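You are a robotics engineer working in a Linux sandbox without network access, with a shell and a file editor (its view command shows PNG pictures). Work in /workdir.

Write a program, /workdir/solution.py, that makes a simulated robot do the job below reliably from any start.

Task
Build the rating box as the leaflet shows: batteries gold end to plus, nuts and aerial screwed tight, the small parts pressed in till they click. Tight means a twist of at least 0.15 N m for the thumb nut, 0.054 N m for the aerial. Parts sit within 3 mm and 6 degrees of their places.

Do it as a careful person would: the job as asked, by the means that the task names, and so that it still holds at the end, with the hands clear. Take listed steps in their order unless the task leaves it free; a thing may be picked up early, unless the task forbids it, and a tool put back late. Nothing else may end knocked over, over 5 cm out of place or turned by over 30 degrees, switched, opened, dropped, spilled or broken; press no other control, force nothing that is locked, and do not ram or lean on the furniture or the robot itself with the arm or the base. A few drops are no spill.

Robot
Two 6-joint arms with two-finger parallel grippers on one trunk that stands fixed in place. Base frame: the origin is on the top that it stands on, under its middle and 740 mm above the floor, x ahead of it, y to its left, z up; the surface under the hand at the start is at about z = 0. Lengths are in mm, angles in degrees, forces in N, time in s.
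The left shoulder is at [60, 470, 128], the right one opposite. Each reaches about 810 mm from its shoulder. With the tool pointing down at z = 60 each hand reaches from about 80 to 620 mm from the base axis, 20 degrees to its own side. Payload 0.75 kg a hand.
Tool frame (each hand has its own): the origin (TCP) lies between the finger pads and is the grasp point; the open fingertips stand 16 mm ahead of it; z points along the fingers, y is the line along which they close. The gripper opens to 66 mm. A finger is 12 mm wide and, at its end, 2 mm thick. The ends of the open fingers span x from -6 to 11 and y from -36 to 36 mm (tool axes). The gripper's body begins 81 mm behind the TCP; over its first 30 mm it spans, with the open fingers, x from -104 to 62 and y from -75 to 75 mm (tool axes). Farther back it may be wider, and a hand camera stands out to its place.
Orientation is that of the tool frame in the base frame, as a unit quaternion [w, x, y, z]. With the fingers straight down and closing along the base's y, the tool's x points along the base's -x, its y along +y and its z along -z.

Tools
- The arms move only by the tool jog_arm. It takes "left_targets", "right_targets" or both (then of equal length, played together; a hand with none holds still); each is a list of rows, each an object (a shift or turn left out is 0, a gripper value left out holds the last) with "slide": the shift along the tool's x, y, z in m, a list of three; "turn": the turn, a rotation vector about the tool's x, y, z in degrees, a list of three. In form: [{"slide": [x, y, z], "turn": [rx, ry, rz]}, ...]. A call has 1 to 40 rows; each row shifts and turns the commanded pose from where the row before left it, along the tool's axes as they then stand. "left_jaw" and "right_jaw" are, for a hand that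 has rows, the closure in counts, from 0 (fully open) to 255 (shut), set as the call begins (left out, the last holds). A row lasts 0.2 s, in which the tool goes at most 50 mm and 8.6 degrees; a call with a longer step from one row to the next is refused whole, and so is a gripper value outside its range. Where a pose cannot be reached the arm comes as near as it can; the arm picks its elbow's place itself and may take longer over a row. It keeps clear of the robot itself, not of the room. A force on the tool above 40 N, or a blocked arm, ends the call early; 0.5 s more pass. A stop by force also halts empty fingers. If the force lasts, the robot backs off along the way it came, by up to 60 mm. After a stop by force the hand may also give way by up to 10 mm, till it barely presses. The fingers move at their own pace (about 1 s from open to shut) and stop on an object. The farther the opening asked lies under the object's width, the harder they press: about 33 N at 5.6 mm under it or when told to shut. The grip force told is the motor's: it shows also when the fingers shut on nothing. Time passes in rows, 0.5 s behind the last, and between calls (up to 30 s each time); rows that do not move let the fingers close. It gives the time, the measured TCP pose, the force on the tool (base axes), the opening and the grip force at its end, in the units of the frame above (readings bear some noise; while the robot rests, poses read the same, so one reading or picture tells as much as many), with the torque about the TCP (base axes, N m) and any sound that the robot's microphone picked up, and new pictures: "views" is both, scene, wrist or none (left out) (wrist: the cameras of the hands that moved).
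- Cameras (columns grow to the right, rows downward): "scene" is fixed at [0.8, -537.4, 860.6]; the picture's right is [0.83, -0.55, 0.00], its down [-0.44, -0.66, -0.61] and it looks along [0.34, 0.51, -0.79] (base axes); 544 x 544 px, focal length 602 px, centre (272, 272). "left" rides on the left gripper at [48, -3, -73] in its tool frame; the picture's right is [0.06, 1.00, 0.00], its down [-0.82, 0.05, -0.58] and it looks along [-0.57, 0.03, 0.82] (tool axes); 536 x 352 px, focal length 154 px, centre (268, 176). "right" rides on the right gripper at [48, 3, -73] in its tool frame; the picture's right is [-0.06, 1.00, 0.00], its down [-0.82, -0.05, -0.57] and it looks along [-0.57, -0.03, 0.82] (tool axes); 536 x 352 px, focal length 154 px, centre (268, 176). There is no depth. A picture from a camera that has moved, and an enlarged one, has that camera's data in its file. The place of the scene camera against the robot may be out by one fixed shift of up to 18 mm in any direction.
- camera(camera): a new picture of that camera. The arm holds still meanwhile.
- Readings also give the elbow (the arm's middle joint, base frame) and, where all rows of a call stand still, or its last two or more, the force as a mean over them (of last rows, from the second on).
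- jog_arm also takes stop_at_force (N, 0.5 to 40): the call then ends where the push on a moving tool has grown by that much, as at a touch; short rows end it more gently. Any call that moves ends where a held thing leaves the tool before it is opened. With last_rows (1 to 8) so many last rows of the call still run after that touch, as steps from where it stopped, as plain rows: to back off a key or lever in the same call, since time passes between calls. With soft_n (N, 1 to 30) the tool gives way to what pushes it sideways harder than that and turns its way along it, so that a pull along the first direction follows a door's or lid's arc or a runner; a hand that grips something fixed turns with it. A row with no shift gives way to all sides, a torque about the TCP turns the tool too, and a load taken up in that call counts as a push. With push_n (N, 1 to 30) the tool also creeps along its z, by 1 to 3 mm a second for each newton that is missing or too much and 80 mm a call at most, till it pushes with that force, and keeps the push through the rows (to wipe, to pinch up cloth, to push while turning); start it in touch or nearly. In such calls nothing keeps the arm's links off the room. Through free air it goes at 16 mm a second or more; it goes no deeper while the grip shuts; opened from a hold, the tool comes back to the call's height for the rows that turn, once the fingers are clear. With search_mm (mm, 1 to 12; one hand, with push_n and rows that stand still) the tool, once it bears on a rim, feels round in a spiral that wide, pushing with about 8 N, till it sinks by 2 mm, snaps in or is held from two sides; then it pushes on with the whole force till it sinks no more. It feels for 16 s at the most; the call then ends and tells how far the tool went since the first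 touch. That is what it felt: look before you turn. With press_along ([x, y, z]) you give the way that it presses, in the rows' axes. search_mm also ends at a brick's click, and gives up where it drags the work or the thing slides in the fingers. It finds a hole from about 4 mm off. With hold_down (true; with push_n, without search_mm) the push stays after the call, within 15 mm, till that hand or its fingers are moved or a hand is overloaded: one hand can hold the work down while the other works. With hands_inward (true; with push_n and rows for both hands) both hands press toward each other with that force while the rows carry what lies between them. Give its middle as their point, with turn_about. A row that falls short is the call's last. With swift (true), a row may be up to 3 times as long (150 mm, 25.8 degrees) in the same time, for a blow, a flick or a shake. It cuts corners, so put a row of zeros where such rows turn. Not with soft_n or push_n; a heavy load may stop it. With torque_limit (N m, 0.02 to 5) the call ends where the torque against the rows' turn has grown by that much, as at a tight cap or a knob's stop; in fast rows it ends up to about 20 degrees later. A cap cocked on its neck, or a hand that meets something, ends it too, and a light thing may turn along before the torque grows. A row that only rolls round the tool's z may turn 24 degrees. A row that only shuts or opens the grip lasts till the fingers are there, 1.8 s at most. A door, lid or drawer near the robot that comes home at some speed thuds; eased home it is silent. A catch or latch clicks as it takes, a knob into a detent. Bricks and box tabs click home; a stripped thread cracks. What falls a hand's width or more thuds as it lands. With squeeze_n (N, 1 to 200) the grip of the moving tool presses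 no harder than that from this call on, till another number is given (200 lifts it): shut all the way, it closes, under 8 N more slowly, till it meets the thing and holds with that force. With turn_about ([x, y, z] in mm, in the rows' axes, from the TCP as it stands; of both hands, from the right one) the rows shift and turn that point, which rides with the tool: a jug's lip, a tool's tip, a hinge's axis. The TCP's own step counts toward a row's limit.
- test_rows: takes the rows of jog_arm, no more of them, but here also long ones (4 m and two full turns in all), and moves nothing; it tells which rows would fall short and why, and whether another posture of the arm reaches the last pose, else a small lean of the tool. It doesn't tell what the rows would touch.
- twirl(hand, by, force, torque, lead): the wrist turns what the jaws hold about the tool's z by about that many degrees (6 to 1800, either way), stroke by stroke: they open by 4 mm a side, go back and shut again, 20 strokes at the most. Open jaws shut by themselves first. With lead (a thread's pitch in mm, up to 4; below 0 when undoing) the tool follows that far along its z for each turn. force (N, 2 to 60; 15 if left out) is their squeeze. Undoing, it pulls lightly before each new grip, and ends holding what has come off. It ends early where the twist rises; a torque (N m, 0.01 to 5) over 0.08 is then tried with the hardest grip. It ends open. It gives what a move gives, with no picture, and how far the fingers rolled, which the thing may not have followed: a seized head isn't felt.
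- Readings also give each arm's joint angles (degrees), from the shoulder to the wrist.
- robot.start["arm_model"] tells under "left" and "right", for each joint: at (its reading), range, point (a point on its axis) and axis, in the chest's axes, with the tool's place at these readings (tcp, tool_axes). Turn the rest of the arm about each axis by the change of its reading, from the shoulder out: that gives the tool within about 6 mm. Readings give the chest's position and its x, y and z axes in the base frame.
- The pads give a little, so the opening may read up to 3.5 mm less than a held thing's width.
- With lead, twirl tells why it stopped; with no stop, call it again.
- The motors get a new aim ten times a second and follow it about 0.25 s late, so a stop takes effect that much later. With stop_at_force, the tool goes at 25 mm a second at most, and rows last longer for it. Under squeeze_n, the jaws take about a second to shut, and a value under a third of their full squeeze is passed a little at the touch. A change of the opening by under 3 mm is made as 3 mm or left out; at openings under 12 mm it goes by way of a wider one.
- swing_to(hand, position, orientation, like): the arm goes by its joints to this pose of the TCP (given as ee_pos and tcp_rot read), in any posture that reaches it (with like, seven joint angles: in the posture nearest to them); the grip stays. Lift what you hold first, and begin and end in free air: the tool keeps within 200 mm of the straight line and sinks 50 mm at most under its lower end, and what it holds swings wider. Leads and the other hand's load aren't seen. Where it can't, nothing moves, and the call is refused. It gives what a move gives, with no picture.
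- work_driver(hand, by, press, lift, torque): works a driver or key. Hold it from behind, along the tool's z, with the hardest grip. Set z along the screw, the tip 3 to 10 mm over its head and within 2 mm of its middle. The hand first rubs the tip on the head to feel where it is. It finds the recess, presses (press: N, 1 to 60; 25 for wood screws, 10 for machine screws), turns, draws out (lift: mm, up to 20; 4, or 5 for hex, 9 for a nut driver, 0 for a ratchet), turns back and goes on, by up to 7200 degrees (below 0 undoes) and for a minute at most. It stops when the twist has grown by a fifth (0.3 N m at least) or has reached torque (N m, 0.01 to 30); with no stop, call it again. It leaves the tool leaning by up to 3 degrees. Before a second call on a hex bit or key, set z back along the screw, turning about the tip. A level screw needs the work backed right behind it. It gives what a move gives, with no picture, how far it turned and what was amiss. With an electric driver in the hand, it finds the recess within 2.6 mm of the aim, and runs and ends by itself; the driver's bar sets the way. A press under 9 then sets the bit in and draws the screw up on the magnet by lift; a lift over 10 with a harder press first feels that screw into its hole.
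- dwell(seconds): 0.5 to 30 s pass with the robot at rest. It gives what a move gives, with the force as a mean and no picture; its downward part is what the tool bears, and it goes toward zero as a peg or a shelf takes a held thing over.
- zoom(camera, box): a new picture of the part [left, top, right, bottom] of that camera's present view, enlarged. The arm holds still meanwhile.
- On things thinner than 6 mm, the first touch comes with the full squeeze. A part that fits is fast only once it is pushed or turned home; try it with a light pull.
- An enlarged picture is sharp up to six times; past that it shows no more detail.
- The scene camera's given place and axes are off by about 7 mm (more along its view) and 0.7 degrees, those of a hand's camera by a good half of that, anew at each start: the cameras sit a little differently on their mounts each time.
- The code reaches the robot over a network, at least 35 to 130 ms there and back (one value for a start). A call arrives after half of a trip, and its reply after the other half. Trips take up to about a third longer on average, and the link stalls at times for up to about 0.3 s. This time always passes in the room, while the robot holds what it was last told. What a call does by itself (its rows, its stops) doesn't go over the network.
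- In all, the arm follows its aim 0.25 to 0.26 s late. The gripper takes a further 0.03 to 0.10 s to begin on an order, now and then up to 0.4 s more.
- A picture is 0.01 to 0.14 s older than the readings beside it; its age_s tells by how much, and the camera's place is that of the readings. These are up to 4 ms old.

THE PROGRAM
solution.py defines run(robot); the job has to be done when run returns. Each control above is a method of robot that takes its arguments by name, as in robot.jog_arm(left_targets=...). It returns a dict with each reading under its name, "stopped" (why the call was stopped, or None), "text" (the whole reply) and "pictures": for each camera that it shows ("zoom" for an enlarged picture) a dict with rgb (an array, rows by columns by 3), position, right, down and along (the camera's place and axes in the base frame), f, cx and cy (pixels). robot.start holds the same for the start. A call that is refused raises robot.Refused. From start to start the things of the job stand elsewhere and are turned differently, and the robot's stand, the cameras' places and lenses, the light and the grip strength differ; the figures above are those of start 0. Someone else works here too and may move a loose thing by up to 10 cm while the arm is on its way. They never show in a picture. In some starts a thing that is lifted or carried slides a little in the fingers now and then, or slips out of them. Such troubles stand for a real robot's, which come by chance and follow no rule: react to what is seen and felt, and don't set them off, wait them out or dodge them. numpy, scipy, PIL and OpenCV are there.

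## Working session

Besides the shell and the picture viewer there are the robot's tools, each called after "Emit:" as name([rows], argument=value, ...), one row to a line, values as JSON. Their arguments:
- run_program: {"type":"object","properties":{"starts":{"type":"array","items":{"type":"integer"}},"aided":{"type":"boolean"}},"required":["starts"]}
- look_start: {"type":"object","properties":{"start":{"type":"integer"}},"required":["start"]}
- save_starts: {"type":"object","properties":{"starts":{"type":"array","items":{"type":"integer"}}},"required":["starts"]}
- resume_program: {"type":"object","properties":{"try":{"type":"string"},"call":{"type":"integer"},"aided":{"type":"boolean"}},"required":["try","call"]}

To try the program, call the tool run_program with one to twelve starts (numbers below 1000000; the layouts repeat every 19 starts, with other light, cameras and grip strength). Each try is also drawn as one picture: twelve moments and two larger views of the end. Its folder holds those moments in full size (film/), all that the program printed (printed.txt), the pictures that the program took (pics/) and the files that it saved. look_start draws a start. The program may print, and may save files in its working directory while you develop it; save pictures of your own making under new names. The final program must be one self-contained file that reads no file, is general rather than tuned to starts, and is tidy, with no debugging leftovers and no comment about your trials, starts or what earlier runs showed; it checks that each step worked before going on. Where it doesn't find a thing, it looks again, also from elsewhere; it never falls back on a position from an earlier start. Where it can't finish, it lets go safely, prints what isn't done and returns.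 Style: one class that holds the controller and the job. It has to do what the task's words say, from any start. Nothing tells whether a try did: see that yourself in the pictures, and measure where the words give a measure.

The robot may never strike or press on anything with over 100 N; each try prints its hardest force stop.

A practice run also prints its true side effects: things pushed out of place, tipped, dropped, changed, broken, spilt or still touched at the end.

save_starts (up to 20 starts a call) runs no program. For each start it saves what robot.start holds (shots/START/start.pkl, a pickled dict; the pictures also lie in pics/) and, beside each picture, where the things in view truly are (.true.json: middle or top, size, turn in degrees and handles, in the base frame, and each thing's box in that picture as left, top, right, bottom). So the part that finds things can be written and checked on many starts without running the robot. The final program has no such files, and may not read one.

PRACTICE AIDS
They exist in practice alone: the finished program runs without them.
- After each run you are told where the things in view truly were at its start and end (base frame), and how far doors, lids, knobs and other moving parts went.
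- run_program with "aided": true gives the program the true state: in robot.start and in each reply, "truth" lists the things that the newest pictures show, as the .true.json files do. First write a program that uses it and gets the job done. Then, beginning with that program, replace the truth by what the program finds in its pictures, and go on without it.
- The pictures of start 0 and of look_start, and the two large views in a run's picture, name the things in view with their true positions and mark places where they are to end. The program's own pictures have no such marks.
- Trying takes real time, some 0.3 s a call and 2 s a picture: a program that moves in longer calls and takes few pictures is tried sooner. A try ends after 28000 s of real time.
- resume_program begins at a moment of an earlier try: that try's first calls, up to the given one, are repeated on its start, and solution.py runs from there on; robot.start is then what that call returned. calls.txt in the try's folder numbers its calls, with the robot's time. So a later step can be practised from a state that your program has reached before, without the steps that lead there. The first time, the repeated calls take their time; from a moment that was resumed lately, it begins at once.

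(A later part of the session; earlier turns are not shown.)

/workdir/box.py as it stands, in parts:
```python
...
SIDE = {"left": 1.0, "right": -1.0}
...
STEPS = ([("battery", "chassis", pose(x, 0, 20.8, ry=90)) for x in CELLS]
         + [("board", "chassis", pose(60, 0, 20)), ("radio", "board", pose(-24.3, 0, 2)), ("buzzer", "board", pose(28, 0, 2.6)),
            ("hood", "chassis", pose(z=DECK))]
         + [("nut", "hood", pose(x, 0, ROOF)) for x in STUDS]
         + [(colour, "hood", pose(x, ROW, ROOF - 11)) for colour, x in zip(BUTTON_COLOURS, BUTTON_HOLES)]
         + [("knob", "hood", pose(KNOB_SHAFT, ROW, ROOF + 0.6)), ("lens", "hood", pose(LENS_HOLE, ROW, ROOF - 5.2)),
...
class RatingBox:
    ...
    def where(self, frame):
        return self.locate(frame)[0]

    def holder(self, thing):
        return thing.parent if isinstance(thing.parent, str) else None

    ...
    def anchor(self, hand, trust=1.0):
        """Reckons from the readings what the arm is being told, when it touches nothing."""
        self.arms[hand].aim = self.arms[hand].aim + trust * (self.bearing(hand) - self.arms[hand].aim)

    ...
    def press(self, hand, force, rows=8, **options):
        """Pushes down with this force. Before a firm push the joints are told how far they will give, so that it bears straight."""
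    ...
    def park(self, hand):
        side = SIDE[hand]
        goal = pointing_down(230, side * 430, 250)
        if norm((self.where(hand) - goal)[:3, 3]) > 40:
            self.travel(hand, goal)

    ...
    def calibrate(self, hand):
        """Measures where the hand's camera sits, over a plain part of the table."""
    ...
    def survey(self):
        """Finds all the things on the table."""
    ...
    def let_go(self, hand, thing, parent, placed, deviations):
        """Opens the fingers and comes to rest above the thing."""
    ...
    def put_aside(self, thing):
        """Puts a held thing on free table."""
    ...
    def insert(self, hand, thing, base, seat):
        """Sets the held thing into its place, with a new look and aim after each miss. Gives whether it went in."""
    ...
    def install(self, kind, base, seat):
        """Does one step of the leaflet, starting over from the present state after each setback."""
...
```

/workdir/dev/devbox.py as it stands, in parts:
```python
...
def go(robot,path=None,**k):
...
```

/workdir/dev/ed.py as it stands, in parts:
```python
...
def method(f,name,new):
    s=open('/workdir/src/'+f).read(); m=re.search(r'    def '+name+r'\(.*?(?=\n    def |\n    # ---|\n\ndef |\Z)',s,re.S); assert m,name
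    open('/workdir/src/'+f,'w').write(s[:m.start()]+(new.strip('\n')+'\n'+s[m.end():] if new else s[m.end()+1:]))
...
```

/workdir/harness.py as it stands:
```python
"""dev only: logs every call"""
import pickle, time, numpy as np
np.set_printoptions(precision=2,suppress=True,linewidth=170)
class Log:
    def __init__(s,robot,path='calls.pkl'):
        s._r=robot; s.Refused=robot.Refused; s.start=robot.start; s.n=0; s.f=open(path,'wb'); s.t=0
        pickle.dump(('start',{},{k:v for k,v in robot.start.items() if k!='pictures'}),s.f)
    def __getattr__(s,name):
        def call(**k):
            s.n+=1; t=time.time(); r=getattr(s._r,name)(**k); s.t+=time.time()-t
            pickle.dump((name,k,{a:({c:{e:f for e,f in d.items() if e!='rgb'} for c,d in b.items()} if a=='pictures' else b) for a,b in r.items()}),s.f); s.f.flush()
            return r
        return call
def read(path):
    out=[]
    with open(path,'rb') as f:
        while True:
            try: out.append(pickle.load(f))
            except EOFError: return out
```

```bash
cd /workdir && cat src/h_handle.py src/i_job.py
```

```text
    # ------------------------------------------------------------ taking and putting down

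    def box_of(self, thing):
        return carry(self.where(thing), corners(*bounds(thing.shape)))

    def close_look(self, hand, thing, margin):
        """Measures a thing on the table from near by."""
        for shift, turn in ((2.5, 2), (10, 10)):
            self.loosen(thing, on_table(thing.kind, shift, turn) * np.array([1, 1, 0, 0, 0, 1]))
            if self.track(self.look_at(hand, self.box_of(thing), margin + shift), thing, 0.2):
                return
        self.lose(thing)
        raise RuntimeError(f"the {thing.kind} is not where it was")

    def sink_to(self, hand, tool):
        """Goes down to a pose's height, making up for what friction holds back."""
        self.send(hand, self.aims_along(hand, self.line_to(hand, tool)), pace=6)
        for _ in range(3):
            short = (self.where(hand) - tool)[2, 3]
            if short < 0.8 or self.arms[hand].force[2] > 5:
                break
            aim = shifted(tool_at(hand, self.arms[hand].aim), z=-short)
            self.send(hand, [joints_at(hand, aim, self.arms[hand].aim)], pace=3)

    def clasp(self, hand, thing, within=3.0):
        """Shuts the fingers on a thing that lies between them, and checks its width."""
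        arm, held = self.arms[hand], inverse(self.where(hand)) @ self.where(thing)
        width = width_of(thing.kind, inverse(held))
        self.set_jaws(hand, 0, rest=3)
        if abs(arm.opening - width + 1.4) > within:
            self.set_jaws(hand, width + JAW_SLACK, rest=2)
            raise RuntimeError(f"the fingers missed the {thing.kind}")
        held[1, 3] -= carry(held, (0, 0, HOLDS[thing.kind][0]))[1]
        self.put(thing, hand, held, (1.2, 0.3, 1.0, 1, 1, 1.5))
        arm.load = thing

    def pick(self, thing, move):
        """Takes a thing from the table."""
        hand = move.hand
        thing.pose = move.start
        self.park(OTHER[hand])
        self.travel(hand, shifted(move.start @ move.grip, z=STANDOFF), opening=FULL_OPENING)
        self.close_look(hand, thing, 22)
        tip = carry(self.where(thing) @ move.grip, (0, 0, FINGERTIP))[2]
        above = min(self.box_of(thing)[:, 2].max() - tip + 6, 28)
        self.settle(hand, shifted(self.where(thing) @ move.grip, z=above), 2.0)
        self.close_look(hand, thing, 8)
        tool = self.where(thing) @ move.grip
        self.settle(hand, shifted(tool, z=above), 0.6, opening=width_of(thing.kind, move.grip) + JAW_SLACK)
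        self.sink_to(hand, tool)
        self.clasp(hand, thing)
        self.rise(hand, STANDOFF, pace=15)

    def tool_for(self, thing, goal):
        """The tool's pose that brings the held thing to a goal."""
        return goal @ inverse(thing.pose)

    def check_grip(self, picture, thing):
        """Measures how a thing sits in the fingers, where it may have slid. Gives whether that could be seen."""
        before = self.snapshot()
        for deviations in ((0.7, 0.1, 0.7, 0.3, 0.7, 0.3), (4, 0.3, 4, 1, 8, 1)):
            self.loosen(thing, deviations)
            if thing.kind == "lens" and thing.pose[2, 2] < 0:  # the outline of its dome does not tell how it leans
                self.pin(slice(thing.slot.start + 3, thing.slot.stop))
            if self.track(picture, thing, 0.1):
                return True
        self.restore(before)
        return False

    def let_go(self, hand, thing, parent, placed, deviations):
        """Opens the fingers and comes to rest above the thing."""
        above = shifted(self.where(hand), z=30)
        self.relax(hand)
        self.arms[hand].load = None
        self.put(thing, parent, placed, deviations)
        self.set_jaws(hand, self.arms[hand].opening + JAW_SLACK / 2 + 3, rest=2)
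        self.anchor(hand)
        self.rise(hand, 30, pace=10)
        if norm((self.where(hand) - above)[:2, 3]) > 6:
            self.settle(hand, above, 3)

    def set_down(self, hand, thing, goal):
        """Puts the held thing on the table."""
        self.travel(hand, shifted(self.tool_for(thing, goal), z=STANDOFF))
        self.check_grip(self.look_at(hand, self.box_of(thing)), thing)
        self.settle(hand, shifted(self.tool_for(thing, goal), z=10), 2)
        self.press(hand, 4, 10)
        self.let_go(hand, thing, None, shifted(goal, *(self.where(thing) - goal)[:2, 3]), on_table(thing.kind, 3, 3))
        self.rise(hand, bounds(thing.shape)[1][2])

    def receive(self, taker, thing, grip):
        """Closes in on a thing that the other hand holds out. Pictures tell where it is sideways, and a touch how far off."""
        def close_in(back, doubt):
            self.loosen(thing, (doubt, doubt, 0, 0, 0, 0))
            if not self.track(self.look_at(taker, self.box_of(thing), 4 + 3 * doubt, 5), thing, 0.2):
                raise RuntimeError(f"the {taker} camera does not show the {thing.kind}")
            self.settle(taker, self.where(thing) @ grip @ pose(z=-back), 0.8 + back / 20)

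        close_in(35, 10)
        close_in(20, 2)
        self.set_jaws(taker, 0, rest=3)
        self.send(taker, [], rest=14, push_n=4)
        tip = carry(inverse(self.where(thing)) @ self.where(taker), (3, 0, FINGERTIP))
        thing.pose = thing.pose @ pose(z=tip[2] - bounds(thing.shape)[1][2])
        self.arms[taker].lead = np.zeros(6)
        self.anchor(taker)
        self.glide(taker, self.line_to(taker, self.where(taker) @ pose(z=-15)), pace=8)
        self.set_jaws(taker, FULL_OPENING, rest=3)
        close_in(4, 2)
        close_in(0, 1)
        self.clasp(taker, thing, 1.5)

    def hand_over(self, giver, thing):
        """Passes a thing that is held by its foot to the other hand, which takes it by its head."""
        taker = OTHER[giver]
        grips = [pose(rz=heading(inverse(thing.pose)) + turn) @ upright_grip(thing.kind) for turn in (90, -90)]
        placed, grip = self.meeting(giver, inverse(thing.pose), grips)
        for hand, tool in ((giver, self.tool_for(thing, placed)), (taker, placed @ grip @ pose(z=-70))):
            self.travel(hand, pointing_down(270, SIDE[hand] * 200, 260))
            self.travel(hand, tool, opening=FULL_OPENING if hand == taker else None)
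        self.check_grip(self.look_at(giver, self.box_of(thing)), thing)
        before = self.snapshot()
        thing.cover = finger_blocks(self.arms[giver].opening, thing.pose)
        try:
            overlap = max(block.high[2] for block in thing.cover) - carry(grip, (0, 0, FINGERTIP))[2]
            if overlap > 9:
                raise RuntimeError(f"the {thing.kind} sits too deep in the fingers")
            self.receive(taker, thing, shifted(grip, z=np.clip(overlap - 4, 0, 2.5)))
        except RuntimeError:
            thing.cover = []
            self.restore(before)
            self.set_jaws(taker, FULL_OPENING, rest=3)
            self.back_away(taker)
            if self.holder(thing):
                self.put_aside(thing)
            raise
        thing.cover, held = [], thing.pose
        self.restore(before)
        self.put(thing, taker, held, (1.5, 0.3, 2.5, 0, 0, 0))
        self.arms[giver].load = None
        self.set_jaws(giver, FULL_OPENING, rest=3)
        self.back_away(giver)
        self.travel(taker, pointing_down(240, SIDE[taker] * 300, 260))
        self.check_grip(self.look_at(taker, self.box_of(thing), zoom=4), thing)

    def put_aside(self, thing):
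        """Puts a held thing on free table."""
        hand, room = self.holder(thing), self.room()
        takes = [(0.0, hand, self.where(thing), inverse(thing.pose))]
        moves = [self.best_move(thing, takes, stop, room, False) for stop in self.stopovers(thing, self.where(thing), room)]
        if not any(math.isfinite(move.cost) for move in moves):
            raise RuntimeError(f"there is no room to put the {thing.kind} down")
        self.set_down(hand, thing, min(moves, key=lambda move: move.cost).goal)

    def back_away(self, hand):
        self.glide(hand, self.line_to(hand, self.where(hand) @ pose(z=-60)), pace=15)
        self.park(hand)

    # ------------------------------------------------------------ fitting

    def offset(self, thing, base, seat):
        """How far a thing is from its seat, along the base axes, and how far it leans."""
        placed, goal = self.where(thing), self.where(base) @ seat
        axis = 2 if thing.kind in ROUND else slice(3)
        return (placed - goal)[:3, 3], math.degrees(np.abs(placed - goal)[:3, axis].max())

    def measure_base(self, picture, base):
        """Measures the box, which may have shifted on the table."""
        root = self.root(base)
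        for shift, turn in ((0.4, 0.1), (8, 3)):
            self.loosen(root, (shift, shift, 0, 0, 0, turn))
            if self.track(picture, base, 0.05) is not False:
                return
        self.lose(root)
        raise RuntimeError(f"the {base.kind} is not where it was")

    def rehearse(self, thing, move):
        """Measures the chassis from the pose in which the hand will hide it with this thing."""
        hand, chassis = move.hand, self.chassis
        tool = shifted(move.goal @ move.grip, z=ENTRIES[thing.kind][0] + 3.5)
        on_chassis = inverse(self.where(chassis)) @ tool
        self.park(OTHER[hand])
        self.travel(hand, shifted(tool, z=STANDOFF), opening=FULL_OPENING)
        for within in (None, 3, 2):
            if within:
                self.settle(hand, self.where(chassis) @ on_chassis, within)
            self.measure_base(self.look_at(hand, carry(self.where(hand), [(60, 0, 50), (-150, 0, 50)]), 36, 2), chassis)
        self.rehearsal = hand, self.arms[hand].q, inverse(self.where(hand)) @ self.where(chassis)
        self.rise(hand, STANDOFF)

    def recall(self):
        """Puts the estimate of the chassis where the rehearsal saw it."""
        (hand, q, seen), self.rehearsal = self.rehearsal, None
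        arm = self.arms[hand]
        now, arm.q = arm.q, q
        self.chassis.pose = self.where(hand) @ seen
        arm.q = now

    def sight(self, hand, thing, base, seat):
        """Measures the held thing, and what it goes onto, in one picture."""
        around = carry(self.where(base) @ seat, corners((-20, -20, 0), (20, 20, 0)))
        ahead = carry(self.where(hand), [(70, 0, 40), (3, 0, 12), (-20, 0, 16)])
        picture = self.look_at(hand, np.vstack([ahead, around]), 3, 2.0)
        self.check_grip(picture, thing)
        if thing is not self.hood:
            self.measure_base(picture, base)

    def hover(self, hand, thing, base, seat, within, aside=(0, 0)):
        """Brings the held thing to just above its seat."""
        tool = shifted(self.tool_for(thing, self.where(base) @ seat), *aside, ENTRIES[thing.kind][0] + 3.5)
        self.settle(hand, tool, within, bounds(thing.shape)[1][0])

    def gauge(self, hand, thing, base, seat):
        """Sees how far a thing is from its seat while it is pressed and the arm flexes; the estimate stays as it is."""
        before = self.snapshot()
        self.loosen(self.root(base), (1, 1, 3, 0.3, 0.3, 0.2))
        self.sight(hand, thing, base, seat)
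        miss = self.offset(thing, base, seat)[0]
        self.restore(before)
        return miss

    def push_in(self, hand, thing, base, seat, search):
        """Sets the held thing down on its place and pushes it in. Gives whether it is in, and how far off it first touched."""
        rim, rest = ENTRIES[thing.kind]

        def measure():
            miss = np.zeros(3) if self.clicked else self.gauge(hand, thing, base, seat)
            return miss, miss[2] < min((rim + rest) / 2, rim - 2.5) and norm(miss[:2]) < 4

        self.press(hand, 5, 11)
        first, entered = measure()
        caught = entered
        if not entered and norm(first[:2]) < search + 1:
            caught = "it sank" in (self.press(hand, 8, rows=2, search_mm=search)["stopped"] or "")
            miss, entered = measure()
            caught |= thing.kind in ROUND and norm(miss[:2]) < 2
        if thing.kind in CLICKING and (entered or caught):
            for force in (10, 15, 20):
                if not self.clicked:
                    self.press(hand, force)
            entered = measure()[1]
        return entered, first

    def insert(self, hand, thing, base, seat):
        """Sets the held thing into its place, with a new look and aim after each miss. Gives whether it went in."""
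        self.travel(hand, shifted(self.tool_for(thing, self.where(base) @ seat), z=STANDOFF))
        self.sight(hand, thing, base, seat)
        self.hover(hand, thing, base, seat, 2.5)
        if self.rehearsal:
            self.recall()
        aside, self.clicked = np.zeros(2), False
        for search in (5, 6, 8) if thing is self.hood else (2.5, 2.5, 3, 3, 4):
            self.sight(hand, thing, base, seat)
            self.hover(hand, thing, base, seat, 0.6, aside)
            before = self.offset(thing, base, seat)[0]
            entered, miss = self.push_in(hand, thing, base, seat, search)
            if entered:
                return True
            aside = 0.7 * np.clip(before - miss, -1.5, 1.5)[:2]
            self.relax(hand)
            self.rise(hand, max(ENTRIES[thing.kind][0] + 6 - self.offset(thing, base, seat)[0][2], 6), pace=6)
        self.rise(hand, STANDOFF)
        return False

    def inspect(self, hand, thing, base, seat):
        """Measures a thing that was let go in its place. Gives its offset and lean."""
        picture = self.look_at(hand, self.box_of(thing), 25, 2.5)
        if thing is self.hood:
            self.loosen(self.chassis, (3, 3, 0, 0, 0, 0.5))
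        else:
            self.measure_base(picture, base)
        if not self.track(picture, thing, 0.1):
            self.loosen(thing, (3, 3, 3, 8, 8, 3))
            if not self.track(picture, thing, 0.1):
                self.lose(thing)
                raise RuntimeError(f"the {thing.kind} did not stay in its place")
        return self.offset(thing, base, seat)

    def thumb(self, hand, thing, base, seat, force):
        """Presses on the highest part of a thing with the shut fingertips."""
        placed = self.where(thing)
        ends = [(0, 0, -14), (0, 0, 14)] if thing.kind == "battery" else [(0, 0, bounds(thing.shape)[1][2])]
        point = max(carry(placed, ends), key=lambda each: each[2]) + (0, 0, 7 * (thing.kind == "battery"))
        tool = self.where(hand)
        tool = shifted(tool, *point - carry(tool, (3.5, 0, FINGERTIP)))
        self.set_jaws(hand, 0, rest=2)
        self.settle(hand, shifted(tool, z=6), 1.0)
        for each in (8, force):
            self.press(hand, each)
        self.relax(hand)
        self.rise(hand, 20, pace=10)
        self.set_jaws(hand, 3 * JAW_SLACK, rest=2)

    def secure(self, hand, thing, base, seat):
        """Lets go of a thing in its place, and sees to it that it sits right."""
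        self.let_go(hand, thing, base, seat, (0.4, 0.4, 1, 0.3, 0.3, 0.1) if thing is self.hood else (0.5, 0.5, 2, 2, 2, 1))
        for force in (20, 30, None):
            miss, lean = self.inspect(hand, thing, base, seat)
            sits = norm(miss[:2]) < 2.5 and miss[2] < 3 and lean < (8 if self.clicked else 4.5)
            if sits and (self.clicked or thing.kind not in CLICKING or not force):
                self.put(thing, base, seat, (0.2, 0.2, 0.2, 0.1, 0.1, 0.05))
                thing.fitted = True
                return
            if norm(miss[:2]) > 4 or thing.kind not in CLICKING or not force:
                break
            self.thumb(hand, thing, base, seat, force)
        self.put(thing, None, self.where(thing), (1, 1, 1, 2, 2, 2))
        raise RuntimeError(f"the {thing.kind} does not sit right")

    def roll_range(self, hand):
        """How far the wrist can roll back and forth from where it is, with the hand clear of everything."""
        tool, room, points = self.where(hand), self.room(), gripper_points(30)
        ends = []
        for turns in np.outer((-1, 1), np.arange(20, 111, 10)):
            clouds = np.array([carry(tool @ pose(rz=turn), points[points[:, 2] < -60]) for turn in turns])
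            free = (clearance(room, clouds, 10) >= 8) & (np.abs(self.arms[hand].q[5] - SIDE[hand] * turns) < 155)
            ends.append(turns[max(np.append(free, False).argmin() - 1, 0)])
        return ends

    def run_down(self, hand, thing, opening, by):
        """Turns a thing on its thread, stroke by stroke, till it resists. Gives how far it was turned."""
        arm, (twist, pitch, step) = self.arms[hand], THREADS[thing.kind]
        start, end = self.roll_range(hand)[::int(np.sign(by))]
        middle, turned, at = arm.q[5], 0, 0
        while abs(turned) < abs(by):
            stopped = self.roll(hand, end - at, step, 0, torque_limit=0.05 + twist / 3 if by > 0 else 1.0)
            stroke = SIDE[hand] * (middle - arm.q[5]) - at
            turned, at = turned + stroke, at + stroke
            if stopped:
                break
            self.send(hand, [joints_at(hand, tool_at(hand, arm.aim) @ pose(z=pitch * stroke / 360), arm.aim)], opening=opening)
            self.roll(hand, start - at, 22, opening)
            at = start
        self.set_jaws(hand, opening, rest=3)
        self.roll(hand, -at, 22, opening)
        return turned

    def tighten(self, hand, thing, opening):
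        """Turns a thing on in small steps while the wrist feels the twist. Gives the highest twist that it held."""
        def felt_after_step(jaws):
            self.roll(hand, 2.5, 2.5, jaws)
            return self.arms[hand].torque[2]

        self.roll(hand, -20, 22, opening)
        friction = np.mean([felt_after_step(opening) for _ in range(4)])
        felt, twist = [felt_after_step(0), felt_after_step(0)], 0
        while len(felt) < 10 and twist < THREADS[thing.kind][0] + 0.06:
            felt.append(felt_after_step(0))
            twist = max(twist, np.mean(felt[-3:]) - friction)
        self.set_jaws(hand, opening, rest=3)
        return twist

    def screw(self, hand, thing, base, seat):
        """Turns a thing that stands on its thread till it is down and tight, centring the fingers anew for each bout."""
        enough, pitch, _ = THREADS[thing.kind]
        grip = pose(rz=heading(inverse(self.where(base) @ seat) @ self.where(hand)) + 180) @ upright_grip(thing.kind)
        opening = width_of(thing.kind, grip) + 8
        height, resisted, stuck = ENTRIES[thing.kind][1], False, 0
        self.arms[hand].load = None
        for _ in range(12):
            twist, turned, before = 0, 0, height
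            self.relax(hand)
            if resisted and height < 2:
                twist, resisted = self.tighten(hand, thing, opening), False
            else:
                by = -500 if stuck == 2 else 1300
                turned = self.run_down(hand, thing, opening, by)
                resisted = 0 <= turned < by
            self.put(thing, base, shifted(seat, z=max(height - pitch * turned / 360, 0)), (0.3, 0.3, 1, 0.5, 0.5, 0))
            self.loosen(self.root(base), (1.5, 1.5, 0, 0, 0, 0.5))
            self.anchor(hand)
            self.glide(hand, self.line_to(hand, shifted(self.where(thing) @ grip, z=16)), pace=6)
            height = max(self.inspect(hand, thing, base, seat)[0][2], 0)
            if twist > enough + 0.025 and height < 2:
                thing.fitted = True
                self.rise(hand, bounds(thing.shape)[1][2], pace=10)
                return
            stuck = (stuck + 1) % 3 if height > max(before - 0.7, 2) else 0
            self.settle(hand, self.where(thing) @ grip, 0.6)
        raise RuntimeError(f"the {thing.kind} does not get tight")

    # ------------------------------------------------------------ the job

    def advance(self, thing, base, seat):
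        """Makes the next move that brings a thing nearer to its seat."""
        for each in (self.root(base), thing):
            if each.pose is None:
                self.find(each)
        move = self.plan(thing, self.where(base) @ seat)
        hand = move.hand
        target = inverse(self.where(base)) @ move.goal if move.final else None
        if not self.holder(thing):
            self.rehearsal = None
            if move.final and thing.kind in ("board", "hood"):
                self.rehearse(thing, move)
            self.pick(thing, move)
        if move.goal is None:
            self.hand_over(hand, thing)
        elif not move.final:
            self.set_down(hand, thing, move.goal)
        elif not self.insert(hand, thing, base, target):
            self.put_aside(thing)
        elif thing.kind in THREADS:
            self.screw(hand, thing, base, target)
        else:
            self.secure(hand, thing, base, target)

    def back_off(self):
        """Lifts the hands clear of whatever they may be touching."""
        for hand in SIDE:
            self.anchor(hand)
            if self.where(hand)[2, 3] < 130:
                self.send(hand, self.aims_along(hand, self.line_to(hand, shifted(self.where(hand), z=40))), pace=15)
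                self.anchor(hand)

    def install(self, kind, base, seat):
        """Does one step of the leaflet, starting over from the present state after each setback."""
        spare = [thing for thing in self.things if thing.kind == kind and not thing.fitted]
        goal = (self.where(base) @ seat)[:3, 3]
        thing = min(spare, key=lambda each: math.inf if each.pose is None else norm(self.where(each)[:3, 3] - goal))
        for _ in range(14):
            try:
                self.advance(thing, base, seat)
            except (RuntimeError, self.robot.Refused) as setback:
                print(f"{kind}: {setback}")
                self.back_off()
            if thing.fitted:
                return
        raise RuntimeError(f"the {kind} could not be fitted")

    def run(self):
        for hand in SIDE:
            self.calibrate(hand)
        self.survey()
        for kind, base, seat in STEPS:
            self.install(kind, getattr(self, base), seat)
        for hand in SIDE:
            self.park(hand)


def run(robot):
    RatingBox(robot).run()
```

```bash
cd /workdir && cat dev/devbox.py && cat build.sh lg.sh solution.py && ls dev runs | head -120
```

```text
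"""dev only: logging subclass, checkpoints"""
import sys; sys.path[:0]=['/workdir']
import re, pickle, os, time, traceback
from box import *
from harness import Log
from PIL import Image, ImageDraw
def overlay(b,pic,things=None,text=''):
    im=(255*(pic.rgb.clip(0,255)/255)**.75).astype(np.uint8)
    im[cv2.morphologyEx(pic.free.astype(np.uint8),cv2.MORPH_GRADIENT,np.ones((2,2)))>0]=(0,200,255)
    eye=pic.camera[:3,3]
    for t in things or b.known():
        W=b.where(t); L=outline(t.shape,carry(inverse(W),eye),max(.3,3*norm(W[:3,3]-eye)/pic.focus)); P=carry(W,L[:,:3])
        if not len(P) or not in_view(pic,P).any(): continue
        r,c,i=pixel_at(pic.free,project(pic,P[~b.blocked(pic,P,t,W)])); im[r[i],c[i]]=(255,0,255)
    im=Image.fromarray(im); ImageDraw.Draw(im).text((3,3),text,fill=(255,255,0)); return im
KIND={'rating box chassis':'chassis','circuit board':'board','rating box hood':'hood','radio module':'radio','thumb nut':'nut','volume knob':'knob','lamp lens':'lens'}
kind_of=lambda n:KIND.get(n,n.split()[0])
class Dev(RatingBox):
    npic=0; keep=False; truth=()
    def __getstate__(s): return {k:v for k,v in s.__dict__.items() if k not in('robot','pic')}
    def log(s,*a):
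        with open('log.txt','a') as f: print(s.robot.n,*a,file=f)
    def save(s,name):
        s.calls=s.robot.n; pickle.dump(s,open(name+'.pkl','wb')); s.log('SAVED',name)
    def take_in(s,reply):
        s.reply=reply
        if reply['stopped'] or reply.get('heard') or 'strokes' in reply: s.log('REPLY',reply['stopped'],reply.get('heard'),reply.get('fingers rolled',''))
        r=super().take_in(reply)
        return r
    def shoot(s,hand,box=None):
        reply = s.robot.zoom(camera=hand, box=box) if box else s.robot.camera(camera=hand)
        s.truth=reply.get('truth',()); s.npic+=1
        s.pic=s.develop(hand, next(iter(reply["pictures"].values()))); s.pic.n=s.npic; s.pic.notes=''
        s.draw(s.pic); return s.pic
    def draw(s,pic): os.makedirs('ov',exist_ok=True); overlay(s,pic,text=f'{pic.n} {pic.hand} {pic.notes}').save(f'ov/{pic.n:03d}.jpg',quality=88)
    def match(s,*a): s.lastmatch=r=super().match(*a); return r
    def track(s,pic,thing,*a,**k):
        before=s.against_camera(pic,thing)[0]; before=inverse(pic.camera)@before; s.lastshare=None
        r=super().track(pic,thing,*a,**k)
        if r is not None:
            after=s.against_camera(pic,thing)[0]; d=twist_of(inverse(pose(*after[:3,3]))@after@inverse(pic.camera@before)@pose(*after[:3,3]))
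            s.log(f' pic{pic.n} {thing.kind} {r} score {s.lastmatch.score:.2f} share {s.lastmatch.share:.2f} moved',d.round(1))
            pic.notes+=f' {thing.kind}:{int(r)}'; s.draw(pic)
            if s.keep and norm((after-pic.camera)[:3,3])<260:
                os.makedirs('tr',exist_ok=True); pickle.dump((SimpleNamespace(rgb=pic.rgb.astype(np.float16),free=pic.free,focus=pic.focus,centre=pic.centre,camera=pic.camera.copy()),after,thing.parent if isinstance(thing.parent,str) else None),open(f'tr/{pic.n:03d}_{thing.kind}.pkl','wb'))
        return r
    def settle(s,hand,tool,*a,**k):
        n=s.robot.n; r=super().settle(hand,tool,*a,**k); W=s.where(hand)
        s.log(' settle',s.robot.n-n,(W-tool)[:3,3].round(1),turn_of(W@inverse(tool)).round(1)); return r
    cur=None
    def truez(s,th):
        T=[t for t in s.truth if kind_of(t['name'])==th.kind and norm(np.subtract(t['centre'],s.where(th)[:3,3])[:2])<30] if th.pose is not None else []
        return [(t['centre'][2],t['tilt']) for t in T]
    def off(s):
        if not s.cur or len(s.cur)!=3: return ''
        th,base,seat=s.cur
        if th.pose is None or s.root(base).pose is None: return 'lost'
        G=s.where(base)@seat; W=s.where(th); C=s.where(s.chassis)[:3,:3]
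        return f'off {(C.T@(W-G)[:3,3]).round(1)} lean {s.offset(th,base,seat)[1]:.1f}'
    def plan(s,thing,*a,**k):
        t=time.time(); m=super().plan(thing,*a,**k); G=m.goal
        s.log(f'PLAN {thing.kind} {m.hand} cost {m.cost:.1f} final {m.final} from',m.start[:3,3].round(),'to',None if G is None else G[:3,3].round(),f'pitch {math.degrees(math.acos(min(1,-(m.start@m.grip)[2,2]))):.0f} {time.time()-t:.0f}s'); s.move=m; return m
    def clasp(s,hand,thing,*a):
        super().clasp(hand,thing,*a); s.log(f'CLASP {thing.kind} open {s.arms[hand].opening} pad',carry(thing.pose,(0,0,HOLDS[thing.kind][0])).round(1))
    def insert(s,hand,thing,base,seat):
        s.cur=thing,base,seat; r=super().insert(hand,thing,base,seat); return r
    def hover(s,hand,thing,base,seat,within,*a):
        super().hover(hand,thing,base,seat,within,*a)
        if within<1: s.log('HOVER',s.off(),'pad',carry(thing.pose,(0,0,HOLDS[thing.kind][0])).round(1),'q',s.arms[hand].q.round(),'truetilt',[t['tilt'] for t in s.truth if kind_of(t['name'])==thing.kind])
    def gauge(s,*a):
        m=super().gauge(*a); s.log('GAUGE',(s.where(s.chassis)[:3,:3].T@m).round(1),'pic',s.npic,'true',s.truez(a[1])); return m
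    def spot(s,pic,th,rests,allowed,tries=1):
        r=super().spot(pic,th,rests,allowed,tries)
        if tries>1: s.log('EXAMINE pic',pic.n,[(round(float(a),2),round(math.degrees(math.acos(np.clip(p[2,2],-1,1))))) for a,p in r[:6]])
        return r
    def press(s,hand,force,rows=8,**k):
        r=super().press(hand,force,rows,**k)
        s.log(f'PUSH {force} {"search" if "search_mm" in k else ""}',s.off(),'F',s.arms[hand].force,'open',s.arms[hand].opening,'click' if s.clicked else '',*re.findall(r'since the first touch.*',r['text'])); return r
    def receive(s,taker,thing,grip):
        z=thing.pose[2,3]; s.log('RECEIVE held',thing.pose[:3,3].round(1),'grip z',grip[2,3].round(1)); 
        try: super().receive(taker,thing,grip)
        finally: s.log('RECEIVED',thing.parent,s.lastheld)
    def loosen(s,thing,d):
        if getattr(thing,'cover',0): s.lastheld=thing.pose[:3,3].round(1); s.log(' held',s.lastheld)
        super().loosen(thing,d)
    lastheld=None
    def set_down(s,hand,thing,goal):
        s.cur=None; s.log('SETDOWN',thing.kind,goal[:3,3].round()); super().set_down(hand,thing,goal)
    def let_go(s,hand,thing,*a):
        W=s.where(hand); z=s.where(thing)[2,3]; super().let_go(hand,thing,*a); s.log('LETGO z',round(z,1),'rose',(s.where(hand)-W)[:3,3].round(1))
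    def inspect(s,hand,thing,base,seat):
        r=super().inspect(hand,thing,base,seat); s.log('INSPECT',s.off(),'pic',s.npic,'true',s.truez(thing)); return r
    def roll(s,hand,by,step,opening,**k):
        r=super().roll(hand,by,step,opening,**k); s.felt=getattr(s,'felt',[])+[s.arms[hand].torque[2]]; return r
    def run_down(s,hand,*a):
        s.felt=[]; W=s.where(hand); r=super().run_down(hand,*a); s.log('RUNDOWN',round(r),np.array(s.felt),'from z',W[2,3].round(1),'drift',(s.where(hand)-W)[:3,3].round(1)); return r
    def tighten(s,hand,*a):
        s.felt=[]; W=s.where(hand); r=super().tighten(hand,*a); s.log('TIGHTEN',round(r,3),np.array(s.felt),'from z',W[2,3].round(1),'drift',(s.where(hand)-W)[:3,3].round(1)); return r
    def back_off(s):
        s.log('SETBACK',traceback.format_exc().strip().split('\n')[-1],[f.name for f in traceback.extract_tb(sys.exc_info()[2]) if 'box.py' in f.filename and 'devbox' not in f.filename][2:]); s.setbacks=getattr(s,'setbacks',0)+1
        if s.setbacks>s.patience: raise SystemError('too many setbacks')
        super().back_off()
    patience=6; stop=99
    def install(s,kind,base,seat):
        i=sum(t.fitted for t in s.things)
        if i>=s.stop: raise SystemError('stop')
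        s.log(f'STEP {i} {kind}'); super().install(kind,base,seat); s.log('TRUE',tell(s,kind)); s.save(f'done{i}')
    def survey(s):
        super().survey(); s.log('SURVEY missing',[t.kind for t in s.things if t.pose is None]); s.save('surveyed')
def resume(robot,path):
    b=pickle.load(open('/workdir/runs/'+path+'.pkl','rb')); b.robot=Log(robot); b.robot.n=b.calls; open('offset','w').write(str(b.calls)); b.setbacks=0
    vars(b).setdefault('rehearsal',None); b.clicked=False
    for a in b.arms.values(): vars(a).setdefault('torque',np.zeros(3))
    for t in b.things:
        t.shape=SHAPES[t.kind]; vars(t).setdefault("cover",[]); vars(t).setdefault('last_place',np.array([300.,0,0]))
    return b
def tell(b,*kinds):
    """true pose of things relative to the true chassis"""
    T=b.robot.camera(camera='scene').get('truth',[])+list(b.truth)
    T=list({(t['name'],round(t['centre'][0]/9),round(t['centre'][1]/9)):t for t in T[::-1]}.values())
    ch=[t for t in T if 'chassis' in t['name']]
    if not ch: return ''
    C=pose(*ch[-1]['centre'][:2],0,rz=ch[-1]['yaw']); s=f"chassis {ch[-1]['centre'][:2]} {ch[-1]['yaw']}"
    for t in T:
        if kind_of(t['name']) in kinds and abs(carry(inverse(C),t['centre'])[1])<40: s+=f" | {kind_of(t['name'])} {carry(inverse(C),t['centre']).round()} yaw {wrap(t['yaw']-heading(C)):.0f} tilt {t['tilt']}"
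    return s
def go(robot,path=None,**k):
    t0=time.time(); c0=time.process_time(); b=resume(robot,path) if path else Dev(Log(robot)); vars(b).update(k)
    try:
        if path:
            for kind,base,seat in STEPS[sum(t.fitted for t in b.things):]: b.install(kind,getattr(b,base),seat)
            for h in SIDE: b.park(h)
        else: b.run()
    except SystemError: pass
    except Exception: b.log("CRASH",traceback.format_exc()[-700:])
    b.log('END',sum(t.fitted for t in b.things),'fitted, setbacks',getattr(b,'setbacks',0),'pics',b.npic,f'wall {time.time()-t0:.0f} robot {b.robot.t:.0f} cpu {time.process_time()-c0:.0f}'); b.log('FINAL',tell(b,*KINDS[1:]))
#!/bin/bash
cd /workdir; cat src/[a-z]_*.py > box.py
#!/bin/bash
# usage: lg.sh RUN [from-step] [to-step] [-a]
f=$(ls -d /workdir/runs/$1*)/log.txt
awk -v a=${2:-0} -v b=${3:-99} -v all=$4 '$2=="STEP"{s=$3; on=1} (on||a==0)&&s>=a&&s<=b&&(all!=""||($0!~/ pic[0-9]+ .*True| settle |SAVED|REPLY None snap/)){print}' $f | sed 's/  */ /g; s/\[ /[/g; s/ \]/]/g' | cut -c1-190
import sys; sys.path[:0]=['/workdir/dev']
from devbox import *
def run(robot):
    go(robot,'042_start0/done13',patience=1)
dev:
__pycache__
bench.py
calls.py
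cm.py
data.py
devbox.py
dims.py
ed.py
fing.pkl
fing.py
fing2.pkl
fing2.py
ho.py
lf.py
ov.py
pl.py
replay.py
stiff.py
sv.py
sv2.py
sv3.pkl
sv3.py
t.py
wr.py
wr2.py

runs:
002_start1
003_start3
004_start3
005_start3
006_start3
007_start3
008_start3
009_start3
010_start3
011_start3
012_start3
013_start0
014_start1
014_start10
014_start14
014_start15
014_start17
014_start18
014_start2
014_start4
014_start5
014_start6
014_start7
014_start8
015_start0
015_start3
016_start18
016_start2
017_start2
018_start2
019_start2
020_start2
021_start2
022_start2
023_start2
024_start2
025_start2
026_start2
027_start2
028_start2
029_start2
030_start2
031_start2
032_start2
033_start2
034_start2
035_start2
036_start2
037_start2
038_start2
039_start2
040_start0
040_start2
041_start0
041_start2
042_start0
042_start1
042_start2
042_start3
043_start0
044_start0
045_start0
046_start0
047_start0
048_start0
049_start0
```

```bash
cd /workdir && cat dev/ed.py && cat > /tmp/e.py <<'EOF'
import sys; sys.path.insert(0,'/workdir/dev')
from ed import *
method('i_job.py','run','''    def leave(self, hand):
        """Puts down what the hand holds, on free table or else right below it, and takes the hand out of the way."""
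        thing = self.arms[hand].load
        try:
            if thing is not None:
                self.put_aside(thing)
        except (RuntimeError, self.robot.Refused):
            if self.holder(thing):
                self.anchor(hand)
                for _ in range(4):
                    self.press(hand, 4, 25)
                self.let_go(hand, thing, None, self.where(thing), (3, 3, 3, 5, 5, 5))
        self.park(hand)

    def run(self):
        try:
            for hand in SIDE:
                self.calibrate(hand)
            self.survey()
            for kind, base, seat in STEPS:
                self.install(kind, getattr(self, base), seat)
        except (RuntimeError, self.robot.Refused) as failure:
            print(f"Giving up: {failure}")
        for hand in SIDE:
            try:
                self.leave(hand)
            except (RuntimeError, self.robot.Refused) as failure:
                print(f"The {hand} hand is not parked: {failure}")
        missing = [thing.kind for thing in self.things[1:] if not thing.fitted]
        print(f"Not fitted: {', '.join(missing)}." if missing else "The rating box is built.")
''')
EOF
python /tmp/e.py && ./build.sh && tail -50 box.py && cat > solution.py <<'EOF'
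import sys; sys.path[:0]=['/workdir/dev']
from devbox import *
def run(robot):
    go(robot,patience=5)
EOF
```

```text
import re
def sub(f,a,b,n=1):
    s=open('/workdir/src/'+f).read(); assert s.count(a)>=1,(f,a); open('/workdir/src/'+f,'w').write(s.replace(a,b) if n==0 else s.replace(a,b,n))
def method(f,name,new):
    s=open('/workdir/src/'+f).read(); m=re.search(r'    def '+name+r'\(.*?(?=\n    def |\n    # ---|\n\ndef |\Z)',s,re.S); assert m,name
    open('/workdir/src/'+f,'w').write(s[:m.start()]+(new.strip('\n')+'\n'+s[m.end():] if new else s[m.end()+1:]))
def func(f,name,new):
    s=open('/workdir/src/'+f).read(); m=re.search(r'^def '+name+r'\(.*?(?=\n\n\n|\n?\Z)',s,re.S|re.M); assert m,name
    open('/workdir/src/'+f,'w').write(s[:m.start()]+(new.strip('\n')+s[m.end():] if new else s[m.end()+3:]))

    def install(self, kind, base, seat):
        """Does one step of the leaflet, starting over from the present state after each setback."""
        spare = [thing for thing in self.things if thing.kind == kind and not thing.fitted]
        goal = (self.where(base) @ seat)[:3, 3]
        thing = min(spare, key=lambda each: math.inf if each.pose is None else norm(self.where(each)[:3, 3] - goal))
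        for _ in range(14):
            try:
                self.advance(thing, base, seat)
            except (RuntimeError, self.robot.Refused) as setback:
                print(f"{kind}: {setback}")
                self.back_off()
            if thing.fitted:
                return
        raise RuntimeError(f"the {kind} could not be fitted")

    def leave(self, hand):
        """Puts down what the hand holds, on free table or else right below it, and takes the hand out of the way."""
        thing = self.arms[hand].load
        try:
            if thing is not None:
                self.put_aside(thing)
        except (RuntimeError, self.robot.Refused):
            if self.holder(thing):
                self.anchor(hand)
                for _ in range(4):
                    self.press(hand, 4, 25)
                self.let_go(hand, thing, None, self.where(thing), (3, 3, 3, 5, 5, 5))
        self.park(hand)

    def run(self):
        try:
            for hand in SIDE:
                self.calibrate(hand)
            self.survey()
            for kind, base, seat in STEPS:
                self.install(kind, getattr(self, base), seat)
        except (RuntimeError, self.robot.Refused) as failure:
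            print(f"Giving up: {failure}")
        for hand in SIDE:
            try:
                self.leave(hand)
            except (RuntimeError, self.robot.Refused) as failure:
                print(f"The {hand} hand is not parked: {failure}")
        missing = [thing.kind for thing in self.things[1:] if not thing.fitted]
        print(f"Not fitted: {', '.join(missing)}." if missing else "The rating box is built.")


def run(robot):
    RatingBox(robot).run()
```

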